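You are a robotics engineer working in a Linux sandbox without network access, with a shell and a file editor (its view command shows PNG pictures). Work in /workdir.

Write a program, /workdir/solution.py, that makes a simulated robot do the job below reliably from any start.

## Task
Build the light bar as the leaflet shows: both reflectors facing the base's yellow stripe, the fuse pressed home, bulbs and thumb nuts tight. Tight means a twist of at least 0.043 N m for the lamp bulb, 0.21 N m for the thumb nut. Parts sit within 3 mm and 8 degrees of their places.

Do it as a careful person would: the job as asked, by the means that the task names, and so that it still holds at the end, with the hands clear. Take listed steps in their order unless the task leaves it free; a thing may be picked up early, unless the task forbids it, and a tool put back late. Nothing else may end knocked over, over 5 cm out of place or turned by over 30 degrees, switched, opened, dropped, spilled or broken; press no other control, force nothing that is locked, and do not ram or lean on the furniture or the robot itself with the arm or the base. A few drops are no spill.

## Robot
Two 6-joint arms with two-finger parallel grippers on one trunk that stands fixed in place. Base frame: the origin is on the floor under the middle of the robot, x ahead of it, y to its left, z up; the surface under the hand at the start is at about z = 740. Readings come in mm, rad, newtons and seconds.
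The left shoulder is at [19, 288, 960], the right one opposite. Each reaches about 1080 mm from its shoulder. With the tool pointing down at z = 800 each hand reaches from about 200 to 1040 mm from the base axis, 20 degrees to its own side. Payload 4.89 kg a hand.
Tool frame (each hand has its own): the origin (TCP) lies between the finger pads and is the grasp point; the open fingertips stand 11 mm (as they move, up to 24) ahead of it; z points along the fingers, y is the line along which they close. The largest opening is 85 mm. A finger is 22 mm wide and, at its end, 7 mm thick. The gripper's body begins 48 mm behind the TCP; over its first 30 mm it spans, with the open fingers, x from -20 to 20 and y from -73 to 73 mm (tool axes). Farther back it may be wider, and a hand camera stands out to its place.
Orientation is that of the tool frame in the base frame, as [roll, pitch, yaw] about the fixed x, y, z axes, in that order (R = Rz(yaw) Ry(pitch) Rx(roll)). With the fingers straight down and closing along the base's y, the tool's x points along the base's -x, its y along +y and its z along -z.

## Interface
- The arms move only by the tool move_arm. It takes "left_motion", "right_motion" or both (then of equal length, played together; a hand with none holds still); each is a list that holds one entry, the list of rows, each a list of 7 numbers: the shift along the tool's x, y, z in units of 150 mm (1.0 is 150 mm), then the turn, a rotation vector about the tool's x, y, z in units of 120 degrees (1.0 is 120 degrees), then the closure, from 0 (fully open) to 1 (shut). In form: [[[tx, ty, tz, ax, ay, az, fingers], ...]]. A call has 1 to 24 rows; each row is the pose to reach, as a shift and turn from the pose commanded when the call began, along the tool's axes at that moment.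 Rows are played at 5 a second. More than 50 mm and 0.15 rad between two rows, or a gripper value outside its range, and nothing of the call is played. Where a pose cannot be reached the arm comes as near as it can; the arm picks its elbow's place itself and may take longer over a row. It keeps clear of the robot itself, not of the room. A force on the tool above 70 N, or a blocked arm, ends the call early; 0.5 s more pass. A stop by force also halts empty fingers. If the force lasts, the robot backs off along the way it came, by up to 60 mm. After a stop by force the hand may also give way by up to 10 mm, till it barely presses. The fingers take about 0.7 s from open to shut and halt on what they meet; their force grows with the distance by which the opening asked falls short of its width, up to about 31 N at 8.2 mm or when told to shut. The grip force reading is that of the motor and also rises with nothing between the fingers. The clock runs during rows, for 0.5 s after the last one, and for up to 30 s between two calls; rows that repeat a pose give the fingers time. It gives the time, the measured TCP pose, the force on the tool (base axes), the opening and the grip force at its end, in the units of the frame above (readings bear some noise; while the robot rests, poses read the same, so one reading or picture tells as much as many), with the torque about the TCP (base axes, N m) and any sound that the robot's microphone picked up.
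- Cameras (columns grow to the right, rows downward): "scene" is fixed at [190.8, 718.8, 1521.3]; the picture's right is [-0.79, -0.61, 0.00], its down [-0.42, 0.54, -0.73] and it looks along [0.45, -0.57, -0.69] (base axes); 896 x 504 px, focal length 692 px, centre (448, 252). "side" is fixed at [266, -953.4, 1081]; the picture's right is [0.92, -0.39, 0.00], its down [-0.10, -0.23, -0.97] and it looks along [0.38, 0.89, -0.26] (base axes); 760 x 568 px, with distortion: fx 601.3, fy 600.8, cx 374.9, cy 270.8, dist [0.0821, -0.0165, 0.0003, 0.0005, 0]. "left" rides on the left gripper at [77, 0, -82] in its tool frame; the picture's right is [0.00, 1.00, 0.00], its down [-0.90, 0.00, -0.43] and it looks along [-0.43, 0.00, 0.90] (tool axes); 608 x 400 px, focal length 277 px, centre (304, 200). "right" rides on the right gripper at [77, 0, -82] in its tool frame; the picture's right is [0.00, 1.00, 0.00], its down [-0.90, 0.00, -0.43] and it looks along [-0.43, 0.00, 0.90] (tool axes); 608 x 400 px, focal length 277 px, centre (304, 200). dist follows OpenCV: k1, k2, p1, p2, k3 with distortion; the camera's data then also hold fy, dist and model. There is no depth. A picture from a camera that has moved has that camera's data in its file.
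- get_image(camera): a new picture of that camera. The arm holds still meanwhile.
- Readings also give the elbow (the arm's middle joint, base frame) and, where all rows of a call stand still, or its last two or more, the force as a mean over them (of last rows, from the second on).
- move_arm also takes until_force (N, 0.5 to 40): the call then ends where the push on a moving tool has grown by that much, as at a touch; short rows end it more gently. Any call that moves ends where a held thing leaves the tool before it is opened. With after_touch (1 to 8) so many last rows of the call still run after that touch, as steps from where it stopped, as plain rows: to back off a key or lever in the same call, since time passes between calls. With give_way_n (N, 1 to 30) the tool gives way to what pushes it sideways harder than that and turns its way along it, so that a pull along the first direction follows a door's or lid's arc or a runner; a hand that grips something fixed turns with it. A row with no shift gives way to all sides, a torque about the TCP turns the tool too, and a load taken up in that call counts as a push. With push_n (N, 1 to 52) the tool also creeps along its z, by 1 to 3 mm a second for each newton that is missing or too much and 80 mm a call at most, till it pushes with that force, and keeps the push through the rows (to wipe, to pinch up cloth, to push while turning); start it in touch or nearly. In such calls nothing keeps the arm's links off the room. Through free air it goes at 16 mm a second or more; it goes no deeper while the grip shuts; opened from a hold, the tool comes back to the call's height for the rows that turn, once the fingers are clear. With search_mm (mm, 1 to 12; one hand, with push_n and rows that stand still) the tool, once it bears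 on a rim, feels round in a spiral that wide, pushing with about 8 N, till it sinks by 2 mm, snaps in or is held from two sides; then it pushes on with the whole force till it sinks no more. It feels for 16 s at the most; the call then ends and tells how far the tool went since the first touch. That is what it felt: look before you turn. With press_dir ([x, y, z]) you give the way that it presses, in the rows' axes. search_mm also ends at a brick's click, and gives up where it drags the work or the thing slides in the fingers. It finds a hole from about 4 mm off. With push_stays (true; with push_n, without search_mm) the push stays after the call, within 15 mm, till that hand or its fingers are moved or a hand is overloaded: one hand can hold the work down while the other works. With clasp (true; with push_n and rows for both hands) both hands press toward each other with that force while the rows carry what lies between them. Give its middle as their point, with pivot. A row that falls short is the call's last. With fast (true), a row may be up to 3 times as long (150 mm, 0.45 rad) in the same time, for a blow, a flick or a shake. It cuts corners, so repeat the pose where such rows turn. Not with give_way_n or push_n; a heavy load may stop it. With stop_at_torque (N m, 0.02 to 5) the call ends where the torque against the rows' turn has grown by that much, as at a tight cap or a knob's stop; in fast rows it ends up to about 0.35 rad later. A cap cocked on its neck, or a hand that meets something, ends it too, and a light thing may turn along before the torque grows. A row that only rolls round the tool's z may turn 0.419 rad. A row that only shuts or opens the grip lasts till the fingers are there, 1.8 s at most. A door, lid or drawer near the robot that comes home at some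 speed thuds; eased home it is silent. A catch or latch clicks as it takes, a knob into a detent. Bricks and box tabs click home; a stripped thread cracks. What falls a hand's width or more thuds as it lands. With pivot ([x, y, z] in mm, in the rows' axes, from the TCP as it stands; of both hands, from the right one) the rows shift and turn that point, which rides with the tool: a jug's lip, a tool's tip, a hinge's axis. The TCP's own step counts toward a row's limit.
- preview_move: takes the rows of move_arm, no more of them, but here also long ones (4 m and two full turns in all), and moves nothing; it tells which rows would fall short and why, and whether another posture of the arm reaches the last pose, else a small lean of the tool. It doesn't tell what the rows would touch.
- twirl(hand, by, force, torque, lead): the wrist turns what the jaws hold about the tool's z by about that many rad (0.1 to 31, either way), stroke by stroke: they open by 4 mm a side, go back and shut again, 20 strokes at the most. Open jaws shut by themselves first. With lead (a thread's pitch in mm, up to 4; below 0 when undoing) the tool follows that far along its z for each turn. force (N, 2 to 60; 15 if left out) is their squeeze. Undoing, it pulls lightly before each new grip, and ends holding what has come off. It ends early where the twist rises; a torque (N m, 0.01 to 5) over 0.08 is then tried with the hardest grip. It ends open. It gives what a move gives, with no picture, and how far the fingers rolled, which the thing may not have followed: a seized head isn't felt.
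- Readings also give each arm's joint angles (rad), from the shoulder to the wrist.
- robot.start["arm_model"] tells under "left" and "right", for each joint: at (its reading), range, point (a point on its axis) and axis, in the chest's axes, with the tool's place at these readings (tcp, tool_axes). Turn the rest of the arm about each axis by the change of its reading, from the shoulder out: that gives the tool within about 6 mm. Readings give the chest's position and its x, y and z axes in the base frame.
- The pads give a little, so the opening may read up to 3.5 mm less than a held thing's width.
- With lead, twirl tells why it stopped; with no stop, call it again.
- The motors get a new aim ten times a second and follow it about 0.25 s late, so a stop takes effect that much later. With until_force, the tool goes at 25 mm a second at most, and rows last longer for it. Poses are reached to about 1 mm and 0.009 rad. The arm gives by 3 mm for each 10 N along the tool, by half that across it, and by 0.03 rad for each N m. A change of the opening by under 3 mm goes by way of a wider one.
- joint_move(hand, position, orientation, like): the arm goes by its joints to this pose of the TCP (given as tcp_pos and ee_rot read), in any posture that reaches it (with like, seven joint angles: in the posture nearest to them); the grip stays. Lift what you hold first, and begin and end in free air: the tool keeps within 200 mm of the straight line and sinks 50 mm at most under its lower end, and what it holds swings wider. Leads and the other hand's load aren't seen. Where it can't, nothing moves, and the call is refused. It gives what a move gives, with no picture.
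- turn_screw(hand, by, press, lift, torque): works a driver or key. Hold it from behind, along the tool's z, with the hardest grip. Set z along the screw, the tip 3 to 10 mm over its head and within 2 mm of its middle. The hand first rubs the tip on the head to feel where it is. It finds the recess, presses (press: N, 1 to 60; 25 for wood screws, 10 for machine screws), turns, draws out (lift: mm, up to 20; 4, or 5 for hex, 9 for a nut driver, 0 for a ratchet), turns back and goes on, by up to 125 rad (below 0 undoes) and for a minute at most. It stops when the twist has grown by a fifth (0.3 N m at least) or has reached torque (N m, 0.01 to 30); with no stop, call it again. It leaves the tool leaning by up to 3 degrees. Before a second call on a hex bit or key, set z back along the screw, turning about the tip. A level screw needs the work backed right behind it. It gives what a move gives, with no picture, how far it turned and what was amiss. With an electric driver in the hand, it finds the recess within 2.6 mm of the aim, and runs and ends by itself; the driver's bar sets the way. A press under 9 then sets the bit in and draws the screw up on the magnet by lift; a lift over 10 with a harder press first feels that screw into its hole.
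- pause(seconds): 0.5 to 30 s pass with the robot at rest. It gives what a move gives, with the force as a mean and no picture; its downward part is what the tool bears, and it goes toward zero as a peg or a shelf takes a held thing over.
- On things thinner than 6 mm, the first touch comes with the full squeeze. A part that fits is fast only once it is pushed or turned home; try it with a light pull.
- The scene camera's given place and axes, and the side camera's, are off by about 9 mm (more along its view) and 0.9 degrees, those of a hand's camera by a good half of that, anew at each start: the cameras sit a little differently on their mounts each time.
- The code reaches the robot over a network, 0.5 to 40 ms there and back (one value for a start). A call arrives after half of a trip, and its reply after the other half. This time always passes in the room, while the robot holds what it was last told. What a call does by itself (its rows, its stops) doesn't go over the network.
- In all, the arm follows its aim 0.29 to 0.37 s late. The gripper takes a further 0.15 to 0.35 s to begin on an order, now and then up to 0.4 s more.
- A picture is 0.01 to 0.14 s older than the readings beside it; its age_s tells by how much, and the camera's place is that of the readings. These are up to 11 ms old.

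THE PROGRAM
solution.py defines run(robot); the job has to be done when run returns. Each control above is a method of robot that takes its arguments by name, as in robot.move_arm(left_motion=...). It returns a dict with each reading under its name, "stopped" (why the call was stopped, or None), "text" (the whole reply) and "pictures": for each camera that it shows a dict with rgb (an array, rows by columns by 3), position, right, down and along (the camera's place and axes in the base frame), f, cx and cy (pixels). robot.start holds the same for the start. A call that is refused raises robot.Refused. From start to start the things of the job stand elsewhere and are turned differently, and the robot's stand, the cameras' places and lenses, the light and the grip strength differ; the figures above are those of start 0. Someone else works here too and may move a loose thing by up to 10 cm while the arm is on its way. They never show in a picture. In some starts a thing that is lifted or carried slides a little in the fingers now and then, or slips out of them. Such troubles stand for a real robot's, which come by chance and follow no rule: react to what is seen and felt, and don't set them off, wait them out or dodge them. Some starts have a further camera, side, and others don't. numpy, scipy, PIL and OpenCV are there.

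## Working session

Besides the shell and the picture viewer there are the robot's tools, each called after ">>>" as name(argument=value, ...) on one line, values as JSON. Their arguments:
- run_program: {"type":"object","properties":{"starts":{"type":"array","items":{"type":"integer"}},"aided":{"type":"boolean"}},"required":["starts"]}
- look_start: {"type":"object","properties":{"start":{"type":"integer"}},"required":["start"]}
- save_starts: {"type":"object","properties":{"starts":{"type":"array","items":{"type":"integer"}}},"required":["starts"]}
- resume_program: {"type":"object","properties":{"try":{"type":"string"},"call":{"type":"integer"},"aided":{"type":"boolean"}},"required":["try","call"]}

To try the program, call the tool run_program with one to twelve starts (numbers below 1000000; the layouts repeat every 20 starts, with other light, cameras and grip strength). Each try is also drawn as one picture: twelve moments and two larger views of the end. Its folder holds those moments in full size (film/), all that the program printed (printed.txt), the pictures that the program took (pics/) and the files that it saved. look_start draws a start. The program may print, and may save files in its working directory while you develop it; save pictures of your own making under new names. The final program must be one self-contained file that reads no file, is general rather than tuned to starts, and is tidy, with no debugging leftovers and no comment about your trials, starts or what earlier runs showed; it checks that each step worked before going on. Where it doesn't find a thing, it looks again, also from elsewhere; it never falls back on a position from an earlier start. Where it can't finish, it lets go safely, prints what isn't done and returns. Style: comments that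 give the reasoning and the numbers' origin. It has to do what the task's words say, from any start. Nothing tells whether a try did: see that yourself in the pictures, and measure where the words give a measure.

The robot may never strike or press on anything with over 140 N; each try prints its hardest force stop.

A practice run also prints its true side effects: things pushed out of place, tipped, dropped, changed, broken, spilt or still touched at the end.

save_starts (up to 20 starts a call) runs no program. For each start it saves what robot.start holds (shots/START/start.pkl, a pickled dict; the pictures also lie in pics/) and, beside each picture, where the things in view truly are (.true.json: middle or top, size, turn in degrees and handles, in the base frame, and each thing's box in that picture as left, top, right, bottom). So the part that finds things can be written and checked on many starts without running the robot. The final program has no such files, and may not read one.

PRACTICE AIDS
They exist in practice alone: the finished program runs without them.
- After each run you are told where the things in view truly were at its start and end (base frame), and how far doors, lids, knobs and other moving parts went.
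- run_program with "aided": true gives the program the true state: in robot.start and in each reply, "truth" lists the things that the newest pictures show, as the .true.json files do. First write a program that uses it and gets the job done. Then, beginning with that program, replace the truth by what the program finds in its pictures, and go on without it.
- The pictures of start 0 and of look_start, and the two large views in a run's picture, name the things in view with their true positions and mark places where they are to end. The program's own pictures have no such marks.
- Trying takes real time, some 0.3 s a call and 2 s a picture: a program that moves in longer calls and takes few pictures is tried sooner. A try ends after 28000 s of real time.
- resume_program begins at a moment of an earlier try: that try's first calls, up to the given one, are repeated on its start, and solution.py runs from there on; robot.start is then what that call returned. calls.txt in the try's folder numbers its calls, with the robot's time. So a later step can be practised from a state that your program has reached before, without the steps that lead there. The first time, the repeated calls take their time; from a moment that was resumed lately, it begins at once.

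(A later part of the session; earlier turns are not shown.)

```bash
cd /workdir/src; cat k_handler.py l_fitter.py
```

```text
# ---------------------------------------------------------------------------
# Taking things, and putting them in their seats
# ---------------------------------------------------------------------------

class Seat:
    """A part's place on the base, or on the holder.

    Its gates are the heights above it at which the part enters a close fit,
    and proud is how far above it the part comes to rest before it is fastened.
    """

    def __init__(self, host, kind, place, gates, proud=0.0):
        self.host, self.kind, self.place, self.gates, self.proud = host, kind, place, gates, proud
        self.thing, self.attempts = None, 0

    @property
    def pose(self):
        return self.host.pose @ self.place

    @property
    def done(self):
        return bool(self.thing and self.thing.seated)

    def holds(self, thing):
        """Whether a thing is seen to sit here, with some margin to the job's 3 mm and 8 degrees."""
        return not thing.lost and alike(self.kind, thing.pose, self.pose, 2.6, deg(5))


STUDS = Shape([lathe([(2.9, ROOF), (2.9, STUD_TOP - 2), (2, STUD_TOP)], "steel", 12, at=shift(y=side * STUD_Y))
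               for side in BOTH], 0.7)


class Handler:
    def __init__(self, pilot, scout):
        self.pilot, self.scout, self.bench = pilot, scout, pilot.bench

    def sight(self, thing, views, leeway=6.0, least=LIKELY):
        """Measure a thing anew. Gives whether it is still about where it was."""
        T, merit = refine(thing.kind, thing.pose, views, self.bench.bodies(thing), leeway)
        note("sight", thing.kind.name, (T - thing.pose)[:3, 3], np.degrees(yaw_of(T @ inv(thing.pose))).round(2), round(merit, 2))
        if merit > least:
            self.bench.place(thing, T)
        return merit > least

    def locate(self, seat, views):
        """Measure anew what a seat belongs to. Under the domes, little but the studs shows of the base."""
        host = seat.host
        if seat.kind in (COVER, NUT):
            others = self.bench.bodies(host)
            T = fit(STUDS, host.pose, views, (0.3, 0.3, 1e-3, 1e-5, 1e-5, 0.002), others=others)
            note("studs", (T - host.pose)[:3, 3], np.degrees(yaw_of(T @ inv(host.pose))).round(2), round(edge_match(STUDS, T, views, others), 2))
            if edge_match(STUDS, T, views, others) > LIKELY:
                self.bench.place(host, T)
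        elif not self.sight(host, views, least=SURE) and seat.kind not in DOMES:
            host.lose("is not where it was")

    # Taking

    def approach(self, thing, goal, upright, least):
        """Bring a hand over a thing, and plan its move from what that hand's camera sees."""
        move = Planner(self.pilot, thing).next_move(goal, upright)
        for _ in range(4):
            views = self.scout.end_view(move.arm, thing) if thing.kind in DOMES else []
            views.append(self.scout.picture(move.arm, shift(z=50) @ move.start @ move.grip))
            if not self.sight(thing, views, least=least):
                thing.lose("is not where it was")
            self.scout.watch(views[-1])
            seen, move = move, Planner(self.pilot, thing).next_move(goal, upright)
            if move.arm is seen.arm:
                break
        note("move", move.arm.side, round(move.cost, 2), move.pinch.width, np.degrees(np.pi - tilt_of(move.start @ move.grip)).round(), np.degrees(np.pi - tilt_of(move.goal @ move.grip)).round(), move.goal[:3, 3])
        return move

    def take(self, thing, move):
        arm, pinch, tool = move.arm, move.pinch, move.start @ move.grip
        arm.fingers(pinch.width + pinch.play)
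        self.pilot.travel(arm, tool)
        if arm.feel(tool) and gap(arm.pose, tool)[0] > 2.5:
            thing.lose("could not be reached: the fingers met something")
        arm.settle(tool, 0.8)
        miss = inv(arm.pose) @ tool
        arm.fingers(pinch.width - 6 if thing.kind is BULB else 0)  # glass gets three quarters of the full squeeze
        note("gripped", arm.width, pinch.width)
        if abs(arm.width - pinch.width) > 3.5:
            thing.lose("is not between the fingers")
        # The pads centre the part and square it up.
        arm.in_hand = shift(miss[0, 3], 0, miss[2, 3]) @ turn(y=rotvec(miss)[1]) @ inv(move.grip)
        arm.load, arm.held = thing, arm.width

    def measure(self, move):
        """See how the part lies in the hand. Gives the picture, and how well it shows the part."""
        arm, thing = move.arm, move.arm.load
        view = arm.look()
        T, merit = refine_held(thing.kind, view.tool @ arm.in_hand, view, self.bench.bodies(thing), move.pinch.point)
        if merit > LIKELY:
            thing.pose, arm.in_hand = T, inv(view.tool) @ T
        return view, merit

    # Putting down

    def let_go(self, move):
        arm = move.arm
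        arm.load = None
        arm.fingers(move.pinch.width + move.pinch.play)
        self.pilot.travel(arm, shift(z=45) @ arm.aim)

    def set_down(self, move):
        """Leave the held thing on the bench or in the holder, at the move's goal."""
        arm, thing, holder = move.arm, move.arm.load, self.bench.holder
        places = [place for place in STANDS.get(thing.kind, ()) if not holder.lost and gap(holder.pose @ place, move.goal)[0] < 1]
        if places:
            self.insert(move, Seat(holder, thing.kind, places[0], [10]))
        else:
            self.pilot.travel(arm, move.goal @ inv(arm.in_hand))
            self.measure(move)
            if not arm.feel(shift(z=4) @ move.goal @ inv(arm.in_hand), 3):
                arm.push(7, 3)
        self.let_go(move)
        thing.pose = move.goal
        thing.lost = not self.sight(thing, [arm.look()])

    def recover(self, move):
        """After trouble, get the hand empty and into free air."""
        arm = move.arm
        with suppress(Trouble):
            arm.pause(1.0)  # if the part has gone, the fingers shut meanwhile
            if arm.load:
                return self.set_down(Planner(self.pilot, arm.load).refuge(move))
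        with suppress(Trouble):
            if arm.load:  # as a last resort, it is lowered onto whatever is below
                arm.load.lost = True
                arm.feel(at_height(arm.aim, BENCH), 3)
        with suppress(Trouble):
            self.let_go(move)

    # Inserting

    def seat_pose(self, arm, seat):
        """The tool's pose with the held part on its seat, turned no more than needed."""
        T = seat.pose
        if seat.kind is REFLECTOR:  # it has to fit both the post and the pins of the gear, which has some play
            gear = self.gear_under(seat).pose
            T = shift(*(gear - T)[:2, 3] * 0.7) @ T @ turn(z=wrap(yaw_of(gear) - yaw_of(T), np.pi))
        spin = yaw_of(inv(T) @ arm.pose @ arm.in_hand)
        if seat.kind.fold:
            spin -= wrap(spin, 2 * np.pi / seat.kind.fold)
        return T @ turn(z=spin) @ inv(arm.in_hand)

    def gear_under(self, seat):
        return min((part for part in self.bench.parts if part.kind is GEAR), key=lambda gear: gap(gear.pose, seat.pose)[0])

    def height(self, arm, seat):
        return (arm.pose @ arm.in_hand - seat.pose)[2, 3]

    def line_up(self, move, seat):
        """One picture tells both how the part lies in the hand and where its seat is, so the camera's errors cancel."""
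        view, merit = self.measure(move)
        if merit < LIKELY / 2:  # over the black base, the mirror hardly shows
            raise Trouble(f"the {seat.kind.name} has shifted in the fingers")
        self.locate(seat, [view])
        return view

    def lower(self, move, seat):
        """Thread the part through the seat's gates. Gives whether it went all the way."""
        arm = move.arm
        for gate in seat.gates:
            if arm.feel(shift(z=gate + 3) @ self.seat_pose(arm, seat)):
                note("early touch", self.height(arm, seat))
                return False
            self.line_up(move, seat)
            arm.settle(shift(z=gate + 3) @ self.seat_pose(arm, seat))
        note("before push", (arm.pose @ arm.in_hand - seat.pose)[:3, 3])
        for options in ({}, {"search_mm": 3}, {}):  # the base is loose, so the push stays light
            arm.push(0 if options else self.height(arm, seat), 5, **options)
            note("pushed", options, (arm.pose @ arm.in_hand - seat.pose)[:3, 3], arm.force)
            if self.height(arm, seat) < seat.proud + 2.2:  # the lowest ledge that a part can catch on is 4 mm high
                return True
        return False

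    def insert(self, move, seat):
        arm = move.arm
        for _ in range(2):
            # From 30 mm above the first gate, the camera sees the seat past the part.
            self.pilot.travel(arm, shift(z=seat.gates[0] + 30) @ move.goal @ inv(arm.in_hand))
            view = self.line_up(move, seat)
            if seat.kind is REFLECTOR:
                self.sight(self.gear_under(seat), [view], 0)
            above = at_height(self.seat_pose(arm, seat), arm.aim[2, 3] - 5)
            if gap(above, arm.aim)[0] > 5.5 and arm.reaches(above):
                arm.move(above)
            if self.lower(move, seat):
                return
        raise Trouble(f"the {seat.kind.name} does not go into its place")


# ---------------------------------------------------------------------------
# The assembly
# ---------------------------------------------------------------------------

def leaflet_steps(base):
    """The seats in the leaflet's order; those of one step may be filled either way round."""
    def on_posts(kind, z, *tops, proud=0.0):
        gates = [top - z for top in (*tops, POST_TOP)]
        return [Seat(base, kind, shift(side * POST_X, 0, z), gates, proud) for side in BOTH]

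    return [
        on_posts(BUSH, FLOOR),
        on_posts(GEAR, FLOOR + 10),
        [Seat(base, MOTOR, shift(side * CRADLE_X, CRADLE_Y - 18.5, 19.5), [5]) for side in BOTH],
        on_posts(BULB, 37, proud=5.5),
        on_posts(REFLECTOR, FLOOR + 20, 85),
        [Seat(base, FUSE, SOCKET @ shift(z=FLOOR), [10], 6.5)],
        [Seat(base, MIRROR, DIAGONAL @ shift(z=FLOOR), [12])],
        [Seat(base, RED, HALF @ shift(96.5, 0, FLOOR), [10])],
        [Seat(base, AMBER, shift(96.5, 0, FLOOR), [10])],
        [Seat(base, COVER, shift(z=22.5), [87, 18])],
        [Seat(base, NUT, shift(0, side * STUD_Y, 111), [14], 6.0) for side in BOTH],
    ]


# The torques are about half as much again as the job asks for.
Thread = namedtuple("Thread", "lead torque")
THREADS = {BULB: Thread(3.0, 0.07), NUT: Thread(1.0, 0.3)}


class Fitter:
    ATTEMPTS = 12  # grips for one seat

    def __init__(self, robot):
        self.bench = Bench()
        self.pilot = Pilot(robot, self.bench)
        self.scout = Scout(self.pilot)
        self.handler = Handler(self.pilot, self.scout)
        self.steps = leaflet_steps(self.bench.base)
        self.seats = [seat for step in self.steps for seat in step]

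    # Fastening

    @staticmethod
    def twirl(arm, thread, way, angle):
        """Twirl a part down its thread, or with way -1 up it, by up to an angle. Gives how far, and what stopped it."""
        rolled, stopped = 0.0, None
        while not stopped and rolled < angle:
            reply = arm.call("twirl", hand=arm.side, by=25 * way, force=12, lead=thread.lead * way,
                             torque=thread.torque * (1 if way > 0 else 2))
            rolled += max(1.0, abs(reply["fingers rolled"]))
            stopped = reply["stopped"]
        return rolled, stopped or ""

    def screw(self, arm, seat):
        """Twirl the held part down till the twist shows it tight. One that binds early is cocked."""
        thread, thing, arm.load = THREADS[seat.kind], arm.load, None
        length = 2 * np.pi * seat.proud / thread.lead
        rolled, stopped = self.twirl(arm, thread, 1, length + 20)
        note("twirl", stopped, rolled, self.handler.height(arm, seat))
        note(after_screw(self, arm, seat, thing))
        if "torque asked for" not in stopped or rolled < 0.7 * length:
            thing.lose("did not run down its thread")

    def unscrew(self, arm, seat):
        """Take a part off a thread on which it did not get tight."""
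        thread, thing, arm.load = THREADS[seat.kind], arm.load, None
        self.twirl(arm, thread, -1, 2 * np.pi * seat.proud / thread.lead + 8)
        arm.fingers(arm.held - 6)
        arm.load = thing
        if arm.feel(shift(z=10) @ arm.aim, 3):  # a harder pull would lift the base
            arm.load = None
            thing.lose("is stuck on its thread")

    def press(self, arm, seat):
        """Press the held fuse till it snaps in, which takes about 15 N, and try it with a light pull."""
        for force in (10, 16, 22, 28, 34):
            if force < 25 or not self.snapped():
                arm.push(2, force)
                note("press", force, self.handler.height(arm, seat), arm.force)
        arm.push(2, 3)
        height = self.handler.height(arm, seat)
        arm.push(2, -2)
        if not self.snapped() or self.handler.height(arm, seat) > height + 1.5:
            raise Trouble("the fuse did not snap in")
        arm.push(2, 3)

    def snapped(self):
        return any("snap" in arm.heard for arm in self.pilot.arms)

    # One seat

    def confirm(self, seat, views):
        thing = seat.thing
        thing.pose = min(twins(thing.kind, seat.pose), key=lambda T: gap(T, thing.pose)[1])
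        seen = self.handler.sight(thing, views, 3)
        note("SEATED" if not thing.seated else "CHECKED", seat.kind.name, seen, (inv(seat.pose) @ thing.pose)[:3, 3], np.degrees(yaw_of(inv(seat.pose) @ thing.pose)).round(1))
        if not (seen and seat.holds(thing)):
            thing.lose("does not seem to sit in its place")
        thing.seated = True

    def inspect(self, point):
        """Look the work over round a point: a part that only lies in its seat may have been knocked."""
        views = self.scout.close_ups(point)
        self.handler.sight(self.bench.base, views)
        for seat in self.seats:
            if (seat.done and seat.kind in (MOTOR, REFLECTOR, MIRROR, *DOMES, COVER)
                    and edge_span(seat.kind.shape, seat.thing.pose, views, self.bench.bodies(seat.thing)) > 250):
                self.confirm(seat, views)

    def install(self, move, seat):
        arm, thing = move.arm, move.arm.load
        entered = alike(seat.kind, move.start, seat.pose, *MOUTH)  # on an earlier attempt
        if entered and seat.kind in THREADS:
            self.unscrew(arm, seat)
        if not (entered and seat.kind is FUSE):
            self.handler.insert(move, seat)
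        if seat.kind in THREADS:
            self.screw(arm, seat)
        elif seat.kind is FUSE:
            self.press(arm, seat)
        elif seat.kind is REFLECTOR and abs(angle := yaw_of(seat.pose @ inv(thing.pose))) > deg(2):
            arm.move(about(seat.pose[:3, 3], turn(z=angle)) @ arm.aim)  # its gear turns along
        seat.thing = thing
        self.handler.let_go(move)
        views = [arm.look()]
        self.handler.locate(seat, views)
        self.confirm(seat, views)

    def choose(self, seat):
        """The loose part for a seat; of two, the one on the seat's side."""
        things = [part for part in self.bench.parts if part.kind is seat.kind and not (part.seated or part.lost)]
        if not things or seat.host.lost:
            raise LookupError(f"the {(seat.host if things else seat).kind.name} is nowhere to be seen")
        return max(things, key=lambda thing: (BASE in self.bench.beneath(thing.kind, thing.pose),
                                              thing.pose[1, 3] * (seat.pose - seat.host.pose)[1, 3]))

    def advance(self, seat):
        """Grip a part once, and put it into its seat or on its way there."""
        seat.thing, thing = None, self.choose(seat)
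        if seat.kind in (*DOMES, COVER):
            self.inspect(seat.pose[:3, 3])
        if seat.kind in (*DOMES, COVER, NUT):  # held, these hide their seats, so the same camera measures the base first
            arm = Planner(self.pilot, thing).next_move(seat.pose, seat.kind in THREADS).arm
            self.handler.locate(seat, self.scout.gaze(arm, seat.pose[:3, 3], 0, 170 if seat.kind is NUT else 250))
        move = self.handler.approach(thing, seat.pose, seat.kind in THREADS, LIKELY if seat.attempts > 1 else 0.35)
        try:
            self.handler.take(thing, move)
            if alike(seat.kind, move.goal, seat.pose, 1, 0.1):
                self.install(move, seat)
            else:
                self.handler.set_down(move)
        except Trouble:
            self.handler.recover(move)
            raise

    # The whole job

    def next_seat(self):
        """The first seat still to be filled, or None. Of two, the hand that is over the bench does its own first."""
        for seat in self.seats:
            if seat.thing and not seat.done:  # it was in doubt, and has been looked for since
                seat.thing.seated = seat.holds(seat.thing)
        side = -sum(arm.sign for arm in self.pilot.parked)
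        for step in self.steps:
            if empty := [seat for seat in step if not seat.done]:
                return max(empty, key=lambda seat: (seat.attempts, side * seat.pose[1, 3]))
        return None

    def build(self):
        """Fill the seats one after another, whatever slips or is moved meanwhile."""
        self.scout.survey()
        for _ in range(self.ATTEMPTS * len(self.seats)):
            try:
                self.scout.search()
                seat = self.next_seat()
                if not seat:
                    for x in (-170, 0, 170):
                        self.inspect(apply(self.bench.base.pose, [x, 0, 60]))
                    return
                note(checkpoint(self))
                note("=====", seat.kind.name, seat.attempts)
                seat.attempts += 1
                if seat.attempts > self.ATTEMPTS:
                    raise LookupError(f"no way was found to fit the {seat.kind.name}")
                self.advance(seat)
            except Trouble as trouble:
                print(f"Trying again: {trouble}.")
        raise Trouble("the work could not be confirmed")

    def finish(self):
        note(checkpoint(self))
        for arm in self.pilot.arms:
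            with suppress(Trouble):
                self.pilot.park(arm)
        undone = [seat.kind.name for seat in self.seats if not seat.done]
        print(f"Not fitted: {', '.join(undone)}." if undone else "The light bar is built.")


def run(robot):
    fitter = Fitter(robot)
    try:
        fitter.build()
    except (Trouble, LookupError) as trouble:
        print(f"Stopping: {trouble}.")
    fitter.finish()
```

```bash
cd /workdir/dev; cat build.py ed.py log.py x2.py common.py fv.py
```

```text
# build.py            -> dev build with logging
# build.py RUN CALL   -> dev build that resumes from a checkpoint
# build.py final      -> the finished program
import glob,sys,re
s=''.join(open(f).read() for f in sorted(glob.glob('/workdir/src/[a-z]_*.py')))
a=[x for x in sys.argv[1:] if not x.endswith('.py')]
if a==['final']: s=re.sub(r'^ *note\(.*\n','',s,flags=re.M)
else:
    s+='\n\nRESUME='+repr(f'/workdir/runs/{a[0]}/ck{a[1]}.pkl' if a else None)+'\n'+open('/workdir/dev/log.py').read()
    for f in sys.argv[1:]:
        if f.endswith('.py'): s+='\n\n'+open('/workdir/dev/'+f).read()
open('/workdir/solution.py','w').write(s.rstrip()+'\n');compile(s,'solution.py','exec');print(s.count('\n'),'lines')
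def sub(f,*pairs):
    p='/workdir/src/'+f if '/' not in f else '/workdir/'+f;s=open(p).read()
    for a,b in zip(pairs[::2],pairs[1::2]):
        assert s.count(a)==1,(f,s.count(a),a[:70])
        s=s.replace(a,b)
    open(p,'w').write(s)
def between(f,a,b,new):
    p='/workdir/src/'+f;s=open(p).read();i=s.index(a);j=s.index(b,i) if b else len(s)
    open(p,'w').write(s[:i]+new+s[j:])
import pickle,time,re,traceback,resource,os
np.set_printoptions(suppress=True,precision=2,linewidth=170);cv2.setNumThreads(1)
class Logged:
    def __init__(s,r): s.r=r;s.start=r.start;s.Refused=r.Refused;s.n=0;s.f=open('log.txt','w');s.seen=set();s.keys=set(r.start);s.truth(r.start)
    def truth(s,r):
        t=r.get('truth') or []
        if isinstance(t,dict): t=t.get('things') or [x for v in t.values() for x in (v.get('things',[]) if isinstance(v,dict) else v)]
        for x in t:
            try: k=(x['name'],tuple(x['centre']),x.get('yaw'),x.get('tilt'),tuple(x.get('foot_top_z',())))
            except Exception: k=(str(x)[:200],)
            if k not in s.seen: s.seen.add(k);print('#T',*k,file=s.f,flush=True)
    def __getattr__(s,name):
        def f(**k):
            s.n+=1
            r=getattr(s.r,name)(**k)
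            h=k.get('hand') or ('left' if 'left_motion' in k else 'right' if 'right_motion' in k else None)
            o={a:b for a,b in k.items() if 'motion' not in a and a!='press_dir'}
            extra=[l for l in r['text'].split('\n') if l.strip() and not re.match(r'(time|left_|right_|chest|truth|stopped|left joints|right joints)',l)]
            new={a:b for a,b in r.items() if a not in s.keys and not re.match('left_|right_|truth|left joints|right joints',a)}
            if h:
                n=len(k[h+'_motion'][0]) if h+'_motion' in k else ''
                print(s.n,name,h,n,o or '',f"t={r['time']}",r[h+'_tcp_pos'],r[h+'_ee_rot'],'F',r[h+'_wrist_force'],'M',r[h+'_moment'],'w',r[h+'_grip_width'],r[h+'_grasp_force'],r['stopped'] or '',' | '.join(extra)[:400],str(new)[:300] if new else '',file=s.f,flush=True)
            else: print(s.n,name,o,str(new)[:300] if new else '',file=s.f,flush=True)
            try: s.truth(r)
            except Exception as e: print('#T?',e,file=s.f)
            return r
        return f
_LOG=None;_VIEWS=[]
def after_screw(*a): pass
def note(*a):
    if len(a)!=1 or a[0] is not None: print('##',*a,file=_LOG.f,flush=True)
def checkpoint(F):
    b=F.bench
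    pickle.dump(dict(things=[{k:v for k,v in vars(t).items() if k!='kind'} for t in b.things],outline=b.outline,seats=[b.things.index(s.thing) if s.thing else None for s in F.seats],arms=[dict(m=vars(a.mounting),bias=a.bias,closure=a.closure,parked=a in F.pilot.parked) for a in F.pilot.arms]),open(f'ck{_LOG.n}.pkl','wb'))
    note('checkpoint',_LOG.n)
_look=Arm.look
def _logged_look(a):
    v=_look(a);b=_F.bench
    _VIEWS.append(dict(side=a.side,width=a.width,offset=a.mounting.offset,slack=a.mounting.slack,bench=a.mounting.bench,call=_LOG.n,load=b.things.index(a.load) if a.load else None,in_hand=a.in_hand,things=[(t.kind.name,t.pose,t.lost,t.seated) for t in b.things]))
    note('view',len(_VIEWS)-1);pickle.dump(_VIEWS,open('views.pkl','wb'));return v
Arm.look=_logged_look
_run=run;_init=Fitter.__init__
def _logged_init(F,robot):
    global _F
    _init(F,robot);_F=F
    if RESUME:
        d=pickle.load(open(RESUME,'rb'));robot.n=int(re.findall(r'ck(\d+)',RESUME)[0]);F.bench.outline=d['outline'];F.scout.survey=lambda:None
        for t,x in zip(F.bench.things,d['things']): vars(t).update(x)
        for s,x in zip(F.seats,d['seats']): s.thing=x and F.bench.things[x]
        for a,x in zip(F.pilot.arms,d['arms']):
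            vars(a.mounting).update(x['m']);a.bias=x['bias'];a.closure=x['closure'];a.aim=a.pose
            if x['parked']: F.pilot.parked.add(a)
Fitter.__init__=_logged_init
_print=print
def print(*a,**k):
    _print(*a,**k)
    if 'file' not in k: note('PRINT',*a)
class Overtime(BaseException): pass
_search=Scout.search
def _timed_search(S,*a):
    if time.time()-_T0>LIMIT: raise Overtime
    return _search(S,*a)
Scout.search=_timed_search;LIMIT=5400
def run(robot):
    global _LOG,_T0
    _LOG=Logged(robot);_T0=time.time()
    try: _run(_LOG)
    except Overtime: print('OVERTIME')
    print('real',round(time.time()-_T0),'cpu',round(time.process_time()),'MB',resource.getrusage(0).ru_maxrss//1000)
# practice harness: opens the fingers during some carries, and goes on after a failed seat
_R=None;_GONE=[];_DROPPED=set();CHANCE=0.5
_missing=Bench.missing
Bench.missing=lambda b:[t for t in _missing(b) if t not in _GONE]
_follow=Arm.follow
def _dropping_follow(a,poses):
    global _R
    if _R is None: _R=np.random.default_rng(int(abs(a.robot.start['left_tcp_pos'][0]*1000+a.robot.start['pictures']['left']['rgb'].sum())))
    t=a.load
    if t and t not in _DROPPED and len(poses)>6 and gap(poses[0],poses[-1])[0]>40:
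        _DROPPED.add(t)
        if _R.random()<CHANCE:
            k=int(_R.integers(1,len(poses)-1));first=max(0,k-18)
            if first: a.play(poses[:first])
            wide=float(np.clip(1-(a.held+6)/OPEN,0,1))
            rows=[]
            for j,T in list(enumerate(poses+poses[-1:]*3))[first:k+4]:
                S=inv(a.aim)@T;rows.append([*map(float,S[:3,3]/150),*map(float,rotvec(S)/deg(120)),wide if j>=k else a.closure])
            a.call('move_arm',**{a.side+'_motion':[rows]})
            note('DROP',t.kind.name,k,len(poses),'height',round(t.kind.bottom(t.pose)-BENCH),t.pose[:2,3])
            a.pause(0.5);a.play([a.aim]*2);a.pause(1.0)
            note('NOT DROPPED');return a.move(poses[-1])
    return _follow(a,poses)
Arm.follow=_dropping_follow
_advance=Fitter.advance
def _go_on(F,seat):
    try:
        if seat.attempts>7: raise LookupError('too many attempts')
        _advance(F,seat)
    except Trouble: raise
    except Exception as e:
        print('GIVEN UP',seat.kind.name,repr(e),'' if type(e) is LookupError else traceback.format_exc());_GONE.extend(t for t in F.bench.things if t.lost and t is not F.bench.base)
        for a in F.pilot.arms:
            if a.load: a.load.lost=True;_GONE.append(a.load);a.load=None;a.fingers(a.width+12)
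        F.steps=[[s for s in st if s is not seat] for st in F.steps]
Fitter.advance=_go_on
def after_screw(F,arm,seat,thing):
    u=_R.random()
    if u<0.12:
        arm.fingers(arm.held-6 if seat.kind is BULB else 0);M=[]
        for j in range(14):
            if j: arm.play([arm.aim@turn(z=-0.012)]*2)
            m=[]
            for _ in range(4): arm.pause(0.5);m.append(arm.reply[arm.side+'_moment'][2])
            M.append((round(float(yaw_of(arm.reading)),3),round(float(np.mean(m)),3)))
        note('BREAKAWAY',seat.kind.name,M)
        note('RETWIRL',F.twirl(arm,THREADS[seat.kind],1,10))
    elif u<0.2: thing.lose('is to be unscrewed as a test')
import glob,pickle,sys,os
SRC=os.path.join(os.path.dirname(os.path.abspath(__file__)),'..','src')
for f in sorted(glob.glob(SRC+'/[a-z]_*.py')): exec(compile(open(f).read(),f,'exec'))
np.set_printoptions(suppress=True,precision=2,linewidth=170)
from crop import sheet
import json
def pic(f):
    d=json.load(open(f[:-4]+'.json'));d['rgb']=cv2.imread(f)[:,:,::-1];return d
def handpics(run):
    fs=[f for f in glob.glob(f'/workdir/runs/{run}/pics/*.png') if not os.path.basename(f).startswith('000_') and ('left' in f or 'right' in f)]
    return sorted(fs,key=lambda f:int(os.path.basename(f).split('_')[0]))
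RUNS={0:'006_start0',1:'006_start1',**{s:f'007_start{s}' for s in(4,6,8,11,15,17,18)}}
def truth(s):
    d={}
    return max((json.load(open(f))['things'] for f in glob.glob(f'/workdir/shots/{s%20}/pics/*.true.json')),key=len)
def survey(s):
    L=pickle.load(open(f'/workdir/runs/{RUNS[s]}/log.pkl','rb'));M={h:Mounting() for h in('left','right')};V=[]
    for f,(h,tag,r) in zip(handpics(RUNS[s]),L):
        v=View(pic(f),M[h],85.);v.cam=h;v.tag=tag;v.last=r;V.append(v)
    return V,M
def detected(s):
    V,M=survey(s);o,found=pickle.load(open(f'/workdir/tmp/det{s}.pkl','rb'))
    for h in M: M[h].offset=o[h];M[h].slack=3
    for v in V: v.mask_hand()
    return V,M,found
def views_of(run,s):
    L=pickle.load(open(f'/workdir/runs/{run}/log.pkl','rb'));o,found=pickle.load(open(f'/workdir/tmp/det{s}.pkl','rb'));M={h:Mounting() for h in o};V=[]
    for h in M: M[h].offset=o[h];M[h].slack=3
    for f,(h,tag,w) in zip(handpics(run),L):
        v=View(pic(f),M[h],w);v.cam=h;v.tag=tag;V.append(v)
    return V,M,found
KINDS={k.name:k for k in PARTS+(BASE,LEAFLET,HOLDER)}
def peek(*a): pass
def note(*a): print('   ',*a)
KI={0:BASE,1:BUSH,2:GEAR,3:MOTOR,4:REFLECTOR,5:RED,6:BUSH,7:GEAR,8:MOTOR,9:REFLECTOR,10:AMBER,11:MIRROR,12:COVER,13:BULB,14:NUT,15:BULB}
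def true_poses(s): return [(KI[i],shift(*t['centre'][:2],740)@turn(z=deg(t['yaw']))@shift(y=-2*(i in(4,9)))) for i,t in enumerate(truth(s))]
def run_views(run,idx=None):
    L=pickle.load(open(f'/workdir/runs/{run}/views.pkl','rb'));fs=handpics(run)[-len(L):];V={}
    for i in (range(len(L)) if idx is None else idx):
        l=L[i];m=Mounting();m.offset=l['offset'];m.slack=l['slack'];m.bench=l['bench'];v=View(pic(fs[i]),m,l['width']);v.log=l;v.i=i
        v.things=[(KINDS[n],v.tool@l['in_hand'] if j==l['load'] else T) for j,(n,T,lost,seated) in enumerate(l['things']) if not lost]
        v.load=(KINDS[l['things'][l['load']][0]],v.tool@l['in_hand']) if l['load'] else None
        V[i]=v
    return V
def fitter_at(run,ck,s):
    import types
    F=Fitter(types.SimpleNamespace(start=pickle.load(open(f'/workdir/shots/{s%20}/start.pkl','rb'))))
    d=pickle.load(open(f'/workdir/runs/{run}/ck{ck}.pkl','rb'));F.bench.outline=d['outline']
    for t,x in zip(F.bench.things,d['things']): vars(t).update(x)
    return F
# fv.py size idx... : crops of the search views round the true place of a fallen thing
from common import *
Fs=pickle.load(open('/workdir/tmp/falls.pkl','rb'));ims=[];S=int(sys.argv[1])
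for n in map(int,sys.argv[2:]):
    f=Fs[n];V=run_views(f['run'],f['views']);K=KINDS[f['kind']];row=[]
    for v in V.values():
        c=v.project(f['truth'][0]);r=1.25*K.shape.radius*v.f/norm(v.camera[:3,3]-f['truth'][0]);z=S/2/r
        im=cv2.warpAffine(v.rgb[:,:,::-1],np.array([[z,0,S/2-z*c[0]],[0,z,S/2-z*c[1]]]),(S,S),flags=cv2.INTER_CUBIC);cv2.putText(im,str(n),(3,14),0,.5,(0,255,255),1);row.append(im)
    ims+=(row+[row[0]*0]*5)[:5]
sheet(ims,10,'/workdir/tmp/a.png')
```

```bash
cd /workdir/dev; python dr.py 013 2>&1 | grep -E "dome|cover|motor" | cut -c1-220; ls ../runs | tail -14 | tr '\n' ' '; df -h /workdir | tail -1
```

```text
6 100 cover 191 [-179 -553 -666] tilt 90 z [-694, -638] | found None GIVEN UP cover LookupError('the cover is nowhere to
14 101 red dome 160 [-175   23   73] tilt 16 z [0, 145] | found None GIVEN UP red dome LookupError('the red dome is nowh
17 102 motor 58 [153 -38  24] tilt 179 z [14, 34] | found ([154, -38, 24], 0) ok
21 102 red dome 149 [-125   36   64] tilt 9 z [0, 128] | found None GIVEN UP red dome LookupError('the red dome is nowh
22 102 amber dome 274 [95  3 75] tilt 0 z [21, 129] | found ([97, 3, 75], 0) amber dome has slipped out of the
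23 102 amber dome 285 [-226  -75   66] tilt 90 z [0, 132] | found None GIVEN UP amber dome LookupError('the amber dome is 
24 102 cover 398 [236 -24  57] tilt 6 z [0, 114] | found ([237, -24, 56], 6) ok
34 104 motor 68 [199   0  17] tilt 166 z [0, 35] | found ([199, -1, 14], 10) ok
39 104 amber dome 217 [160  56  68] tilt 9 z [0, 137] | found None GIVEN UP amber dome LookupError('the amber dome is 
40 104 cover 275 [391  -1  50] tilt 0 z [0, 100] | found ([391, -2, 50], 0) cover has shifted in the fingers.
53 112 motor 58 [ 96 101  12] tilt 90 z [0, 24] | found ([95, 100, 12], 90) ok
56 112 red dome 330 [-159  -18   74] tilt 15 z [0, 147] | found None GIVEN UP red dome LookupError('the red dome is nowh
58 113 motor 58 [-59  25  40] tilt 64 z [18, 61] | found None motor has slipped out of the fing
59 113 motor 114 [ 163 -117    9] tilt 0 z [0, 19] | found ([162, -116, 10], 0) motor does not go into its place.
68 114 motor 65 [-207   24   33] tilt 90 z [0, 67] | found None GIVEN UP motor LookupError('the motor is nowhere to
71 114 amber dome 611 [89  8 71] tilt 3 z [14, 129] | found ([90, 7, 72], 3) amber dome does not go into its p
72 114 cover 723 [-165 -813 -666] tilt 90 z [-694, -638] | found None GIVEN UP cover LookupError('the cover is nowhere to
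76 115 motor 61 [124  25  40] tilt 33 z [14, 66] | found None ok
82 116 motor 57 [161 -24  26] tilt 90 z [14, 38] | found ([160, -24, 26], 90) ok
91 117 motor 64 [ 141 -271 -731] tilt 0 z [-740, -721] | found None GIVEN UP motor LookupError('the motor is nowhere to
010_start30 010_start31 013_start100 013_start101 013_start102 013_start103 013_start104 013_start105 013_start112 013_start113 013_start114 013_start115 013_start116 013_start117 /dev/vda        252G  4.6G   77G   6% /
```

```bash
cd /workdir/runs; grep -h "robot's body" 013_*/log.txt | grep -v PRINT | awk '{print $3,$6,$7,$8,$9,$10,$11}' | sort | uniq -c | sort -rn | head -8; grep -h -B3 "robot's body" 013_*/log.txt | head -12 | cut -c1-330; cat ../dev/mock.py | head -70; cat ../dev/t9.py
```

```text
    179 right [411.3, -138.4, 867.0] [3.131, 1.01, -2.377]
      1 right [411.2, -138.4, 867.2] [3.131, 1.01, -2.377]
## sight reflector [ 0.14  0.31 -0.  ] 0.15 0.46
## checkpoint 804
## ===== reflector 3
805 move_arm right 22  t=1638.1 [411.2, -138.4, 867.2] [3.131, 1.01, -2.377] F [1.0, 0.3, 0.2] M [-0.04, -0.04, 0.01] w 67.7 0.0  right hand out of reach, approached as far as the arm can: row 6 (row 6: the arm would meet the robot's body; short by 33.0 mm and 0.052 rad) {'right hand out of reach, approached as far as the arm ca
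## PRINT Trying again: the right arm refused a move (row 1 steps farther than a row can; nothing moved).
## checkpoint 806
## ===== reflector 4
807 move_arm right 22  t=1639.7 [411.3, -138.4, 867.0] [3.131, 1.01, -2.377] F [0.3, 0.1, 0.4] M [0.02, -0.02, -0.01] w 67.7 0.0  right hand out of reach, approached as far as the arm can: row 3 (row 3: the arm would meet the robot's body; short by 20.0 mm and 0.07 rad) {'right hand out of reach, approached as far as the arm can
## PRINT Trying again: the right arm refused a move (row 1 steps farther than a row can; nothing moved).
## checkpoint 808
## ===== reflector 5
809 move_arm right 22  t=1641.4 [411.3, -138.4, 867.0] [3.131, 1.01, -2.377] F [0.8, -0.2, -0.3] M [-0.01, -0.02, 0.04] w 67.7 0.0  right hand out of reach, approached as far as the arm can: row 3 (row 3: the arm would meet the robot's body; short by 21.0 mm and 0.07 rad) {'right hand out of reach, approached as far as the arm c
# kinematic stand-in for the robot, with perfect vision: tests the logic only.  mock.py START SEED CHANCE
exec(open('/workdir/dev/common.py').read())
import types,time
s,seed,chance=int(sys.argv[1]),int(sys.argv[2]),float(sys.argv[3]);R=np.random.default_rng(seed)
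QUIET='v' not in sys.argv
def note(*a):
    if a[0] is not None and (not QUIET or a[0] in('move',)): print('   ',*a)
def checkpoint(*a):pass
after_screw=checkpoint
def footprint(shape,T): return cv2.convexHull(np.float32(apply(T,shape.corners)[:,:2]))
def edge_span(*a): return 0
o,found=pickle.load(open(f'/workdir/tmp/det{s}.pkl','rb'))
W=[types.SimpleNamespace(kind=KINDS[n],pose=T,fast=False) for n,T in found];B=next(w for w in W if w.kind is BASE);HO=next(w for w in W if w.kind is HOLDER)
SEATS=[x for st in leaflet_steps(B) for x in st]+[Seat(HO,k,p,[10]) for k in STANDS for p in STANDS[k]]
def seat_of(w): return next((x for x in SEATS if x.kind is w.kind and alike(w.kind,at_height(w.pose,x.pose[2,3]),x.pose,1.6,.08)),None)
def support(w):
    x=seat_of(w)
    if x: return w.pose[2,3]-x.pose[2,3]-(0 if w.fast else x.proud)
    p=apply(inv(B.pose),apply(w.pose,w.kind.shape.middle))
    return w.kind.bottom(w.pose)-BENCH-FLOOR*(abs(p[0])<177 and abs(p[1])<71)
def free_spot(w,r,base_ok=False):
    for _ in range(300):
        p=apply(w.pose,w.kind.shape.middle)[:2]+R.uniform(-r,r,2);r+=.3
        if 420<p[0]<900 and abs(p[1])<560 and all(cv2.pointPolygonTest(footprint(v.kind.shape,v.pose),p.tolist(),True)<-w.kind.shape.radius or (v is B and base_ok and cv2.pointPolygonTest(footprint(v.kind.shape,v.pose),p.tolist(),True)>w.kind.shape.radius+4) for v in W if v is not w): return p
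    return p
class Robot:
    class Refused(Exception):pass
    def __init__(r):
        r.start=pickle.load(open(f'/workdir/shots/{s}/start.pkl','rb'));r.t=0;r.n=0
        r.T={h:pose(Rotation.from_euler('xyz',r.start[h+'_ee_rot']).as_matrix(),r.start[h+'_tcp_pos']) for h in('left','right')};r.off={h:np.zeros(3) for h in r.T};r.w={h:85. for h in r.T};r.load={h:None for h in r.T}
    def real(r,h): return shift(*r.off[h])@r.T[h]
    def reply(r,stopped=None,text=''):
        r.n+=1;d=dict(stopped=stopped,text=text,time=r.t,heard='snap'*any(w.kind is FUSE and w.fast for w in W))
        for h in r.T:
            T=r.real(h);d.update({h+'_tcp_pos':T[:3,3].tolist(),h+'_ee_rot':Rotation.from_matrix(T[:3,:3]).as_euler('xyz').tolist(),h+'_grip_width':r.w[h],h+'_wrist_force':[0,0,0],h+'_moment':[0,0,0]})
        return d
    def pause(r,seconds): r.t+=seconds;return r.reply()
    def get_image(r,camera):
        C=r.real(camera)@MOUNT;d=r.reply()
        if R.random()<chance/8 and r.n>100:
            L=[w for w in W if w.kind in PARTS and abs(w.kind.bottom(w.pose)-BENCH)<1 and not any(l and l[0] is w for l in r.load.values())]
            if L: w=min(L,key=lambda w:gap(w.pose,C)[0]);p=free_spot(w,70);w.pose=shift(*p-apply(w.pose,w.kind.shape.middle)[:2])@w.pose;print('  * moved',w.kind.name)
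        d['pictures']={camera:dict(rgb=np.full((400,608,3),(140,168,143),np.uint8),position=C[:3,3],right=C[:3,0],down=C[:3,1],along=C[:3,2],f=277,cx=304,cy=200)};return d
    def carry(r,h):
        if r.load[h]: r.load[h][0].pose=r.real(h)@r.load[h][1]
    def drop(r,h,slip=False):
        w=r.load[h][0];r.load[h]=None;d=support(w)
        if d>12:
            p=free_spot(w,15,True);rest=w.kind.rests[R.integers(len(w.kind.rests))];w.pose=shift(*p,BENCH)@turn(z=R.uniform(0,7))@rest;print('  * fell',w.kind.name,round(d),'tilt',round(np.degrees(tilt_of(rest))),'' if slip else 'RELEASED IN AIR');d=support(w)
        w.pose=shift(z=-d)@w.pose
    def move_arm(r,**k):
        h='left' if 'left_motion' in k else 'right';rows=k[h+'_motion'][0];T0=r.T[h];prev=EYE;assert 1<=len(rows)<=24
        for row in rows:
            S=shift(*np.array(row[:3])*150)@turn(*np.array(row[3:6])*deg(120));d,a=gap(prev,S);prev=S
            assert d<=50 and a<=.15 and all(type(v) is float for v in row),(d,a,row)
        if gap(prev,EYE)[0]>.3: r.off[h]=R.normal(0,.45,3)
        r.t+=.5
        for row in rows:
            T=T0@shift(*np.array(row[:3])*150)@turn(*np.array(row[3:6])*deg(120));step=gap(T,r.T[h])[0];r.t+=max(.2,step/25*('until_force' in k))
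            if 'push_n' in k:
                way=r.T[h][:3,:3]@k['press_dir'];d=.4*k['push_n'];w=r.load[h] and r.load[h][0]
                if w and w.kind is FUSE and k['push_n']>=20 and seat_of(w): w.fast=True
                if w: d=min(d,support(w)) if way[2]<0 else d*(not w.fast)
                T=shift(*way*d)@r.T[h]
            r.T[h]=T;r.carry(h)
            if r.load[h] and support(r.load[h][0])<-1.5 and step>2: r.T[h]=shift(z=-support(r.load[h][0]))@T;r.carry(h);return r.reply('force')
            if r.load[h] and step>10 and R.random()<chance/25 and support(r.load[h][0])>12: r.drop(h,True);r.w[h]=85*(1-row[6]);return r.reply('left the tool')
        want=85*(1-rows[-1][6])
        if r.load[h]:
            if want>r.w[h]: r.drop(h);r.w[h]=want
# every rest of every kind, at free places: is there a plan?
from pm import *
import time,types
def note(*a):pass
s=int(sys.argv[1]);R=np.random.default_rng(1)
o,found=pickle.load(open(f'/workdir/tmp/det{s}.pkl','rb'));F=Fitter(types.SimpleNamespace(start=pickle.load(open(f'/workdir/shots/{s}/start.pkl','rb'))));b=F.bench
for n,T in found: b.place(next(t for t in b.things if t.kind.name==n and t.lost),T)
B=b.base.pose;b.outline=np.float32(B[:2,3]+[[-340,-650],[450,-650],[450,650],[-340,650]])
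done=set()
for seat in F.seats:
    t=F.choose(seat);k=t.kind
    if k not in done and (len(sys.argv)<3 or k.name in sys.argv[2:]):
        done.add(k);spot=Planner(F.pilot,t).spots(np.array([620,-250]))[0]
        for i,rest in enumerate(k.rests):
            if not i and k is not FUSE: continue
            out=[];t0=time.time()
            for yaw in (10,100,190,280):
                t.pose=shift(*spot,BENCH)@turn(z=deg(yaw))@rest;t.lost=False;seq=''
                for n in range(4):
                    try: m=Planner(F.pilot,t).next_move(seat.pose,k in THREADS)
                    except Trouble: seq+='NONE';break
                    seq+=f'[w{m.pinch.width} h{hold(k,m.pinch,m.grip):.0f} {np.degrees(np.pi-tilt_of(m.start@m.grip)):.0f}/{np.degrees(np.pi-tilt_of(m.goal@m.grip)):.0f}]';t.pose=m.goal
                    if alike(k,m.goal,seat.pose,1,.1):break
                else: seq+='LOOP'
                out.append(seq)
            print(k.name,i,spot,np.degrees(rotvec(rest)).round(),' | '.join(out),round(time.time()-t0),'s',flush=True)
    t.pose=seat.pose;t.seated=True;t.lost=False;seat.thing=t
```

```bash
cd /workdir/runs; cat 013_*/log.txt | grep -E "^[0-9]+ move_arm" | grep -v "until_force\|push_n" | sed -E 's/.* w [0-9.-]+ [0-9.-]+ //' | sed -E 's/[0-9.]+/N/g' | cut -c1-110 | sort | uniq -c | sort -rn | head -12; cat ../dev/dr.py | head -30
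```

```text
  10271   
    180  right hand out of reach, approached as far as the arm can: row N (row N: the arm would meet the robot's body;
     88 stopped in row N (right hand): the force on the tool passed its limit at N N (the readings are from after the 
     88  stops so far: N, the hardest at N N {'stops so far': 'N, the hardest at N N'}
      8  right hand out of reach, approached as far as the arm can: row N (row N: joint N at its end (N is at the shou
      8  heard: thud {'heard': 'thud'}
      3 stopped in row N (right hand): the held thing left the tool; the commanded pose is now the measured one  {'sto
      1 stopped in row N (right hand): the held thing left the tool; the commanded pose is now the measured one stops 
      1 stopped in row N (left hand): the held thing left the tool; the commanded pose is now the measured one  {'stop
# table of the falls: where the thing came to lie, and the views of the search after it
from common import *
from sl import NAME
out=[]
for d in sorted(x for p in sys.argv[1:] for x in glob.glob(f'/workdir/runs/{p}_start*')):
    run=os.path.basename(d);L=open(d+'/log.txt').read().split('\n');V=pickle.load(open(d+'/views.pkl','rb'));g=0
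    for i,l in enumerate(L):
        if l.startswith('## gripped'): g=i
        m=re.search('again: the (.*) has slipped',l)
        if m:
            k=m[1];j=next((j for j in range(i,len(L)) if L[j].startswith('## =====')),len(L)-1)
            vs=[int(x.split()[2]) for x in L[i:j] if x.startswith('## view')]
            if not vs: continue
            tr=[re.match(r'#T (.*) \((.*?)\) (\S+) (\S+) \((.*?)\)',x) for x in L[g:j] if x.startswith('#T '+NAME.get(k,'?'))]
            v=V[vs[0]];B=v['things'][0][1]
            t=(np.array(eval(tr[-1][2])),float(tr[-1][3]),float(tr[-1][4]),eval(tr[-1][5])) if tr else None
            after=V[min(vs[-1]+1,len(V)-1)]['things'];n=[q for q,x in enumerate(v['things']) if x[0]==k and x[2]][-1]
            nxt=next((x[9:60] if 'PRINT' in x else 'ok' for x in L[j:] if x.startswith(('## PRINT','## SEATED'))),'')
            found=None if after[n][2] else after[n][1]
            out.append(dict(run=run,kind=k,n=n,views=vs[:5],truth=t,found=found))
            p=apply(inv(B),t[0]) if t else np.zeros(3)
            plain=t and t[2]<3 and t[3][0]<742 and nxt=='ok'
            if not plain: print(len(out)-1,run[-3:],k,vs[0],p.round().astype(int),'tilt',t and int(t[2]),'z',t and [int(z-740) for z in t[3]],'| found',None if found is None else (apply(inv(B)@found,KINDS[k].shape.middle).round().astype(int).tolist(),round(np.degrees(tilt_of(found)))),nxt.replace('Trying again: the ',''))
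print(len(out));pickle.dump(out,open('/workdir/tmp/falls.pkl','wb'))
```

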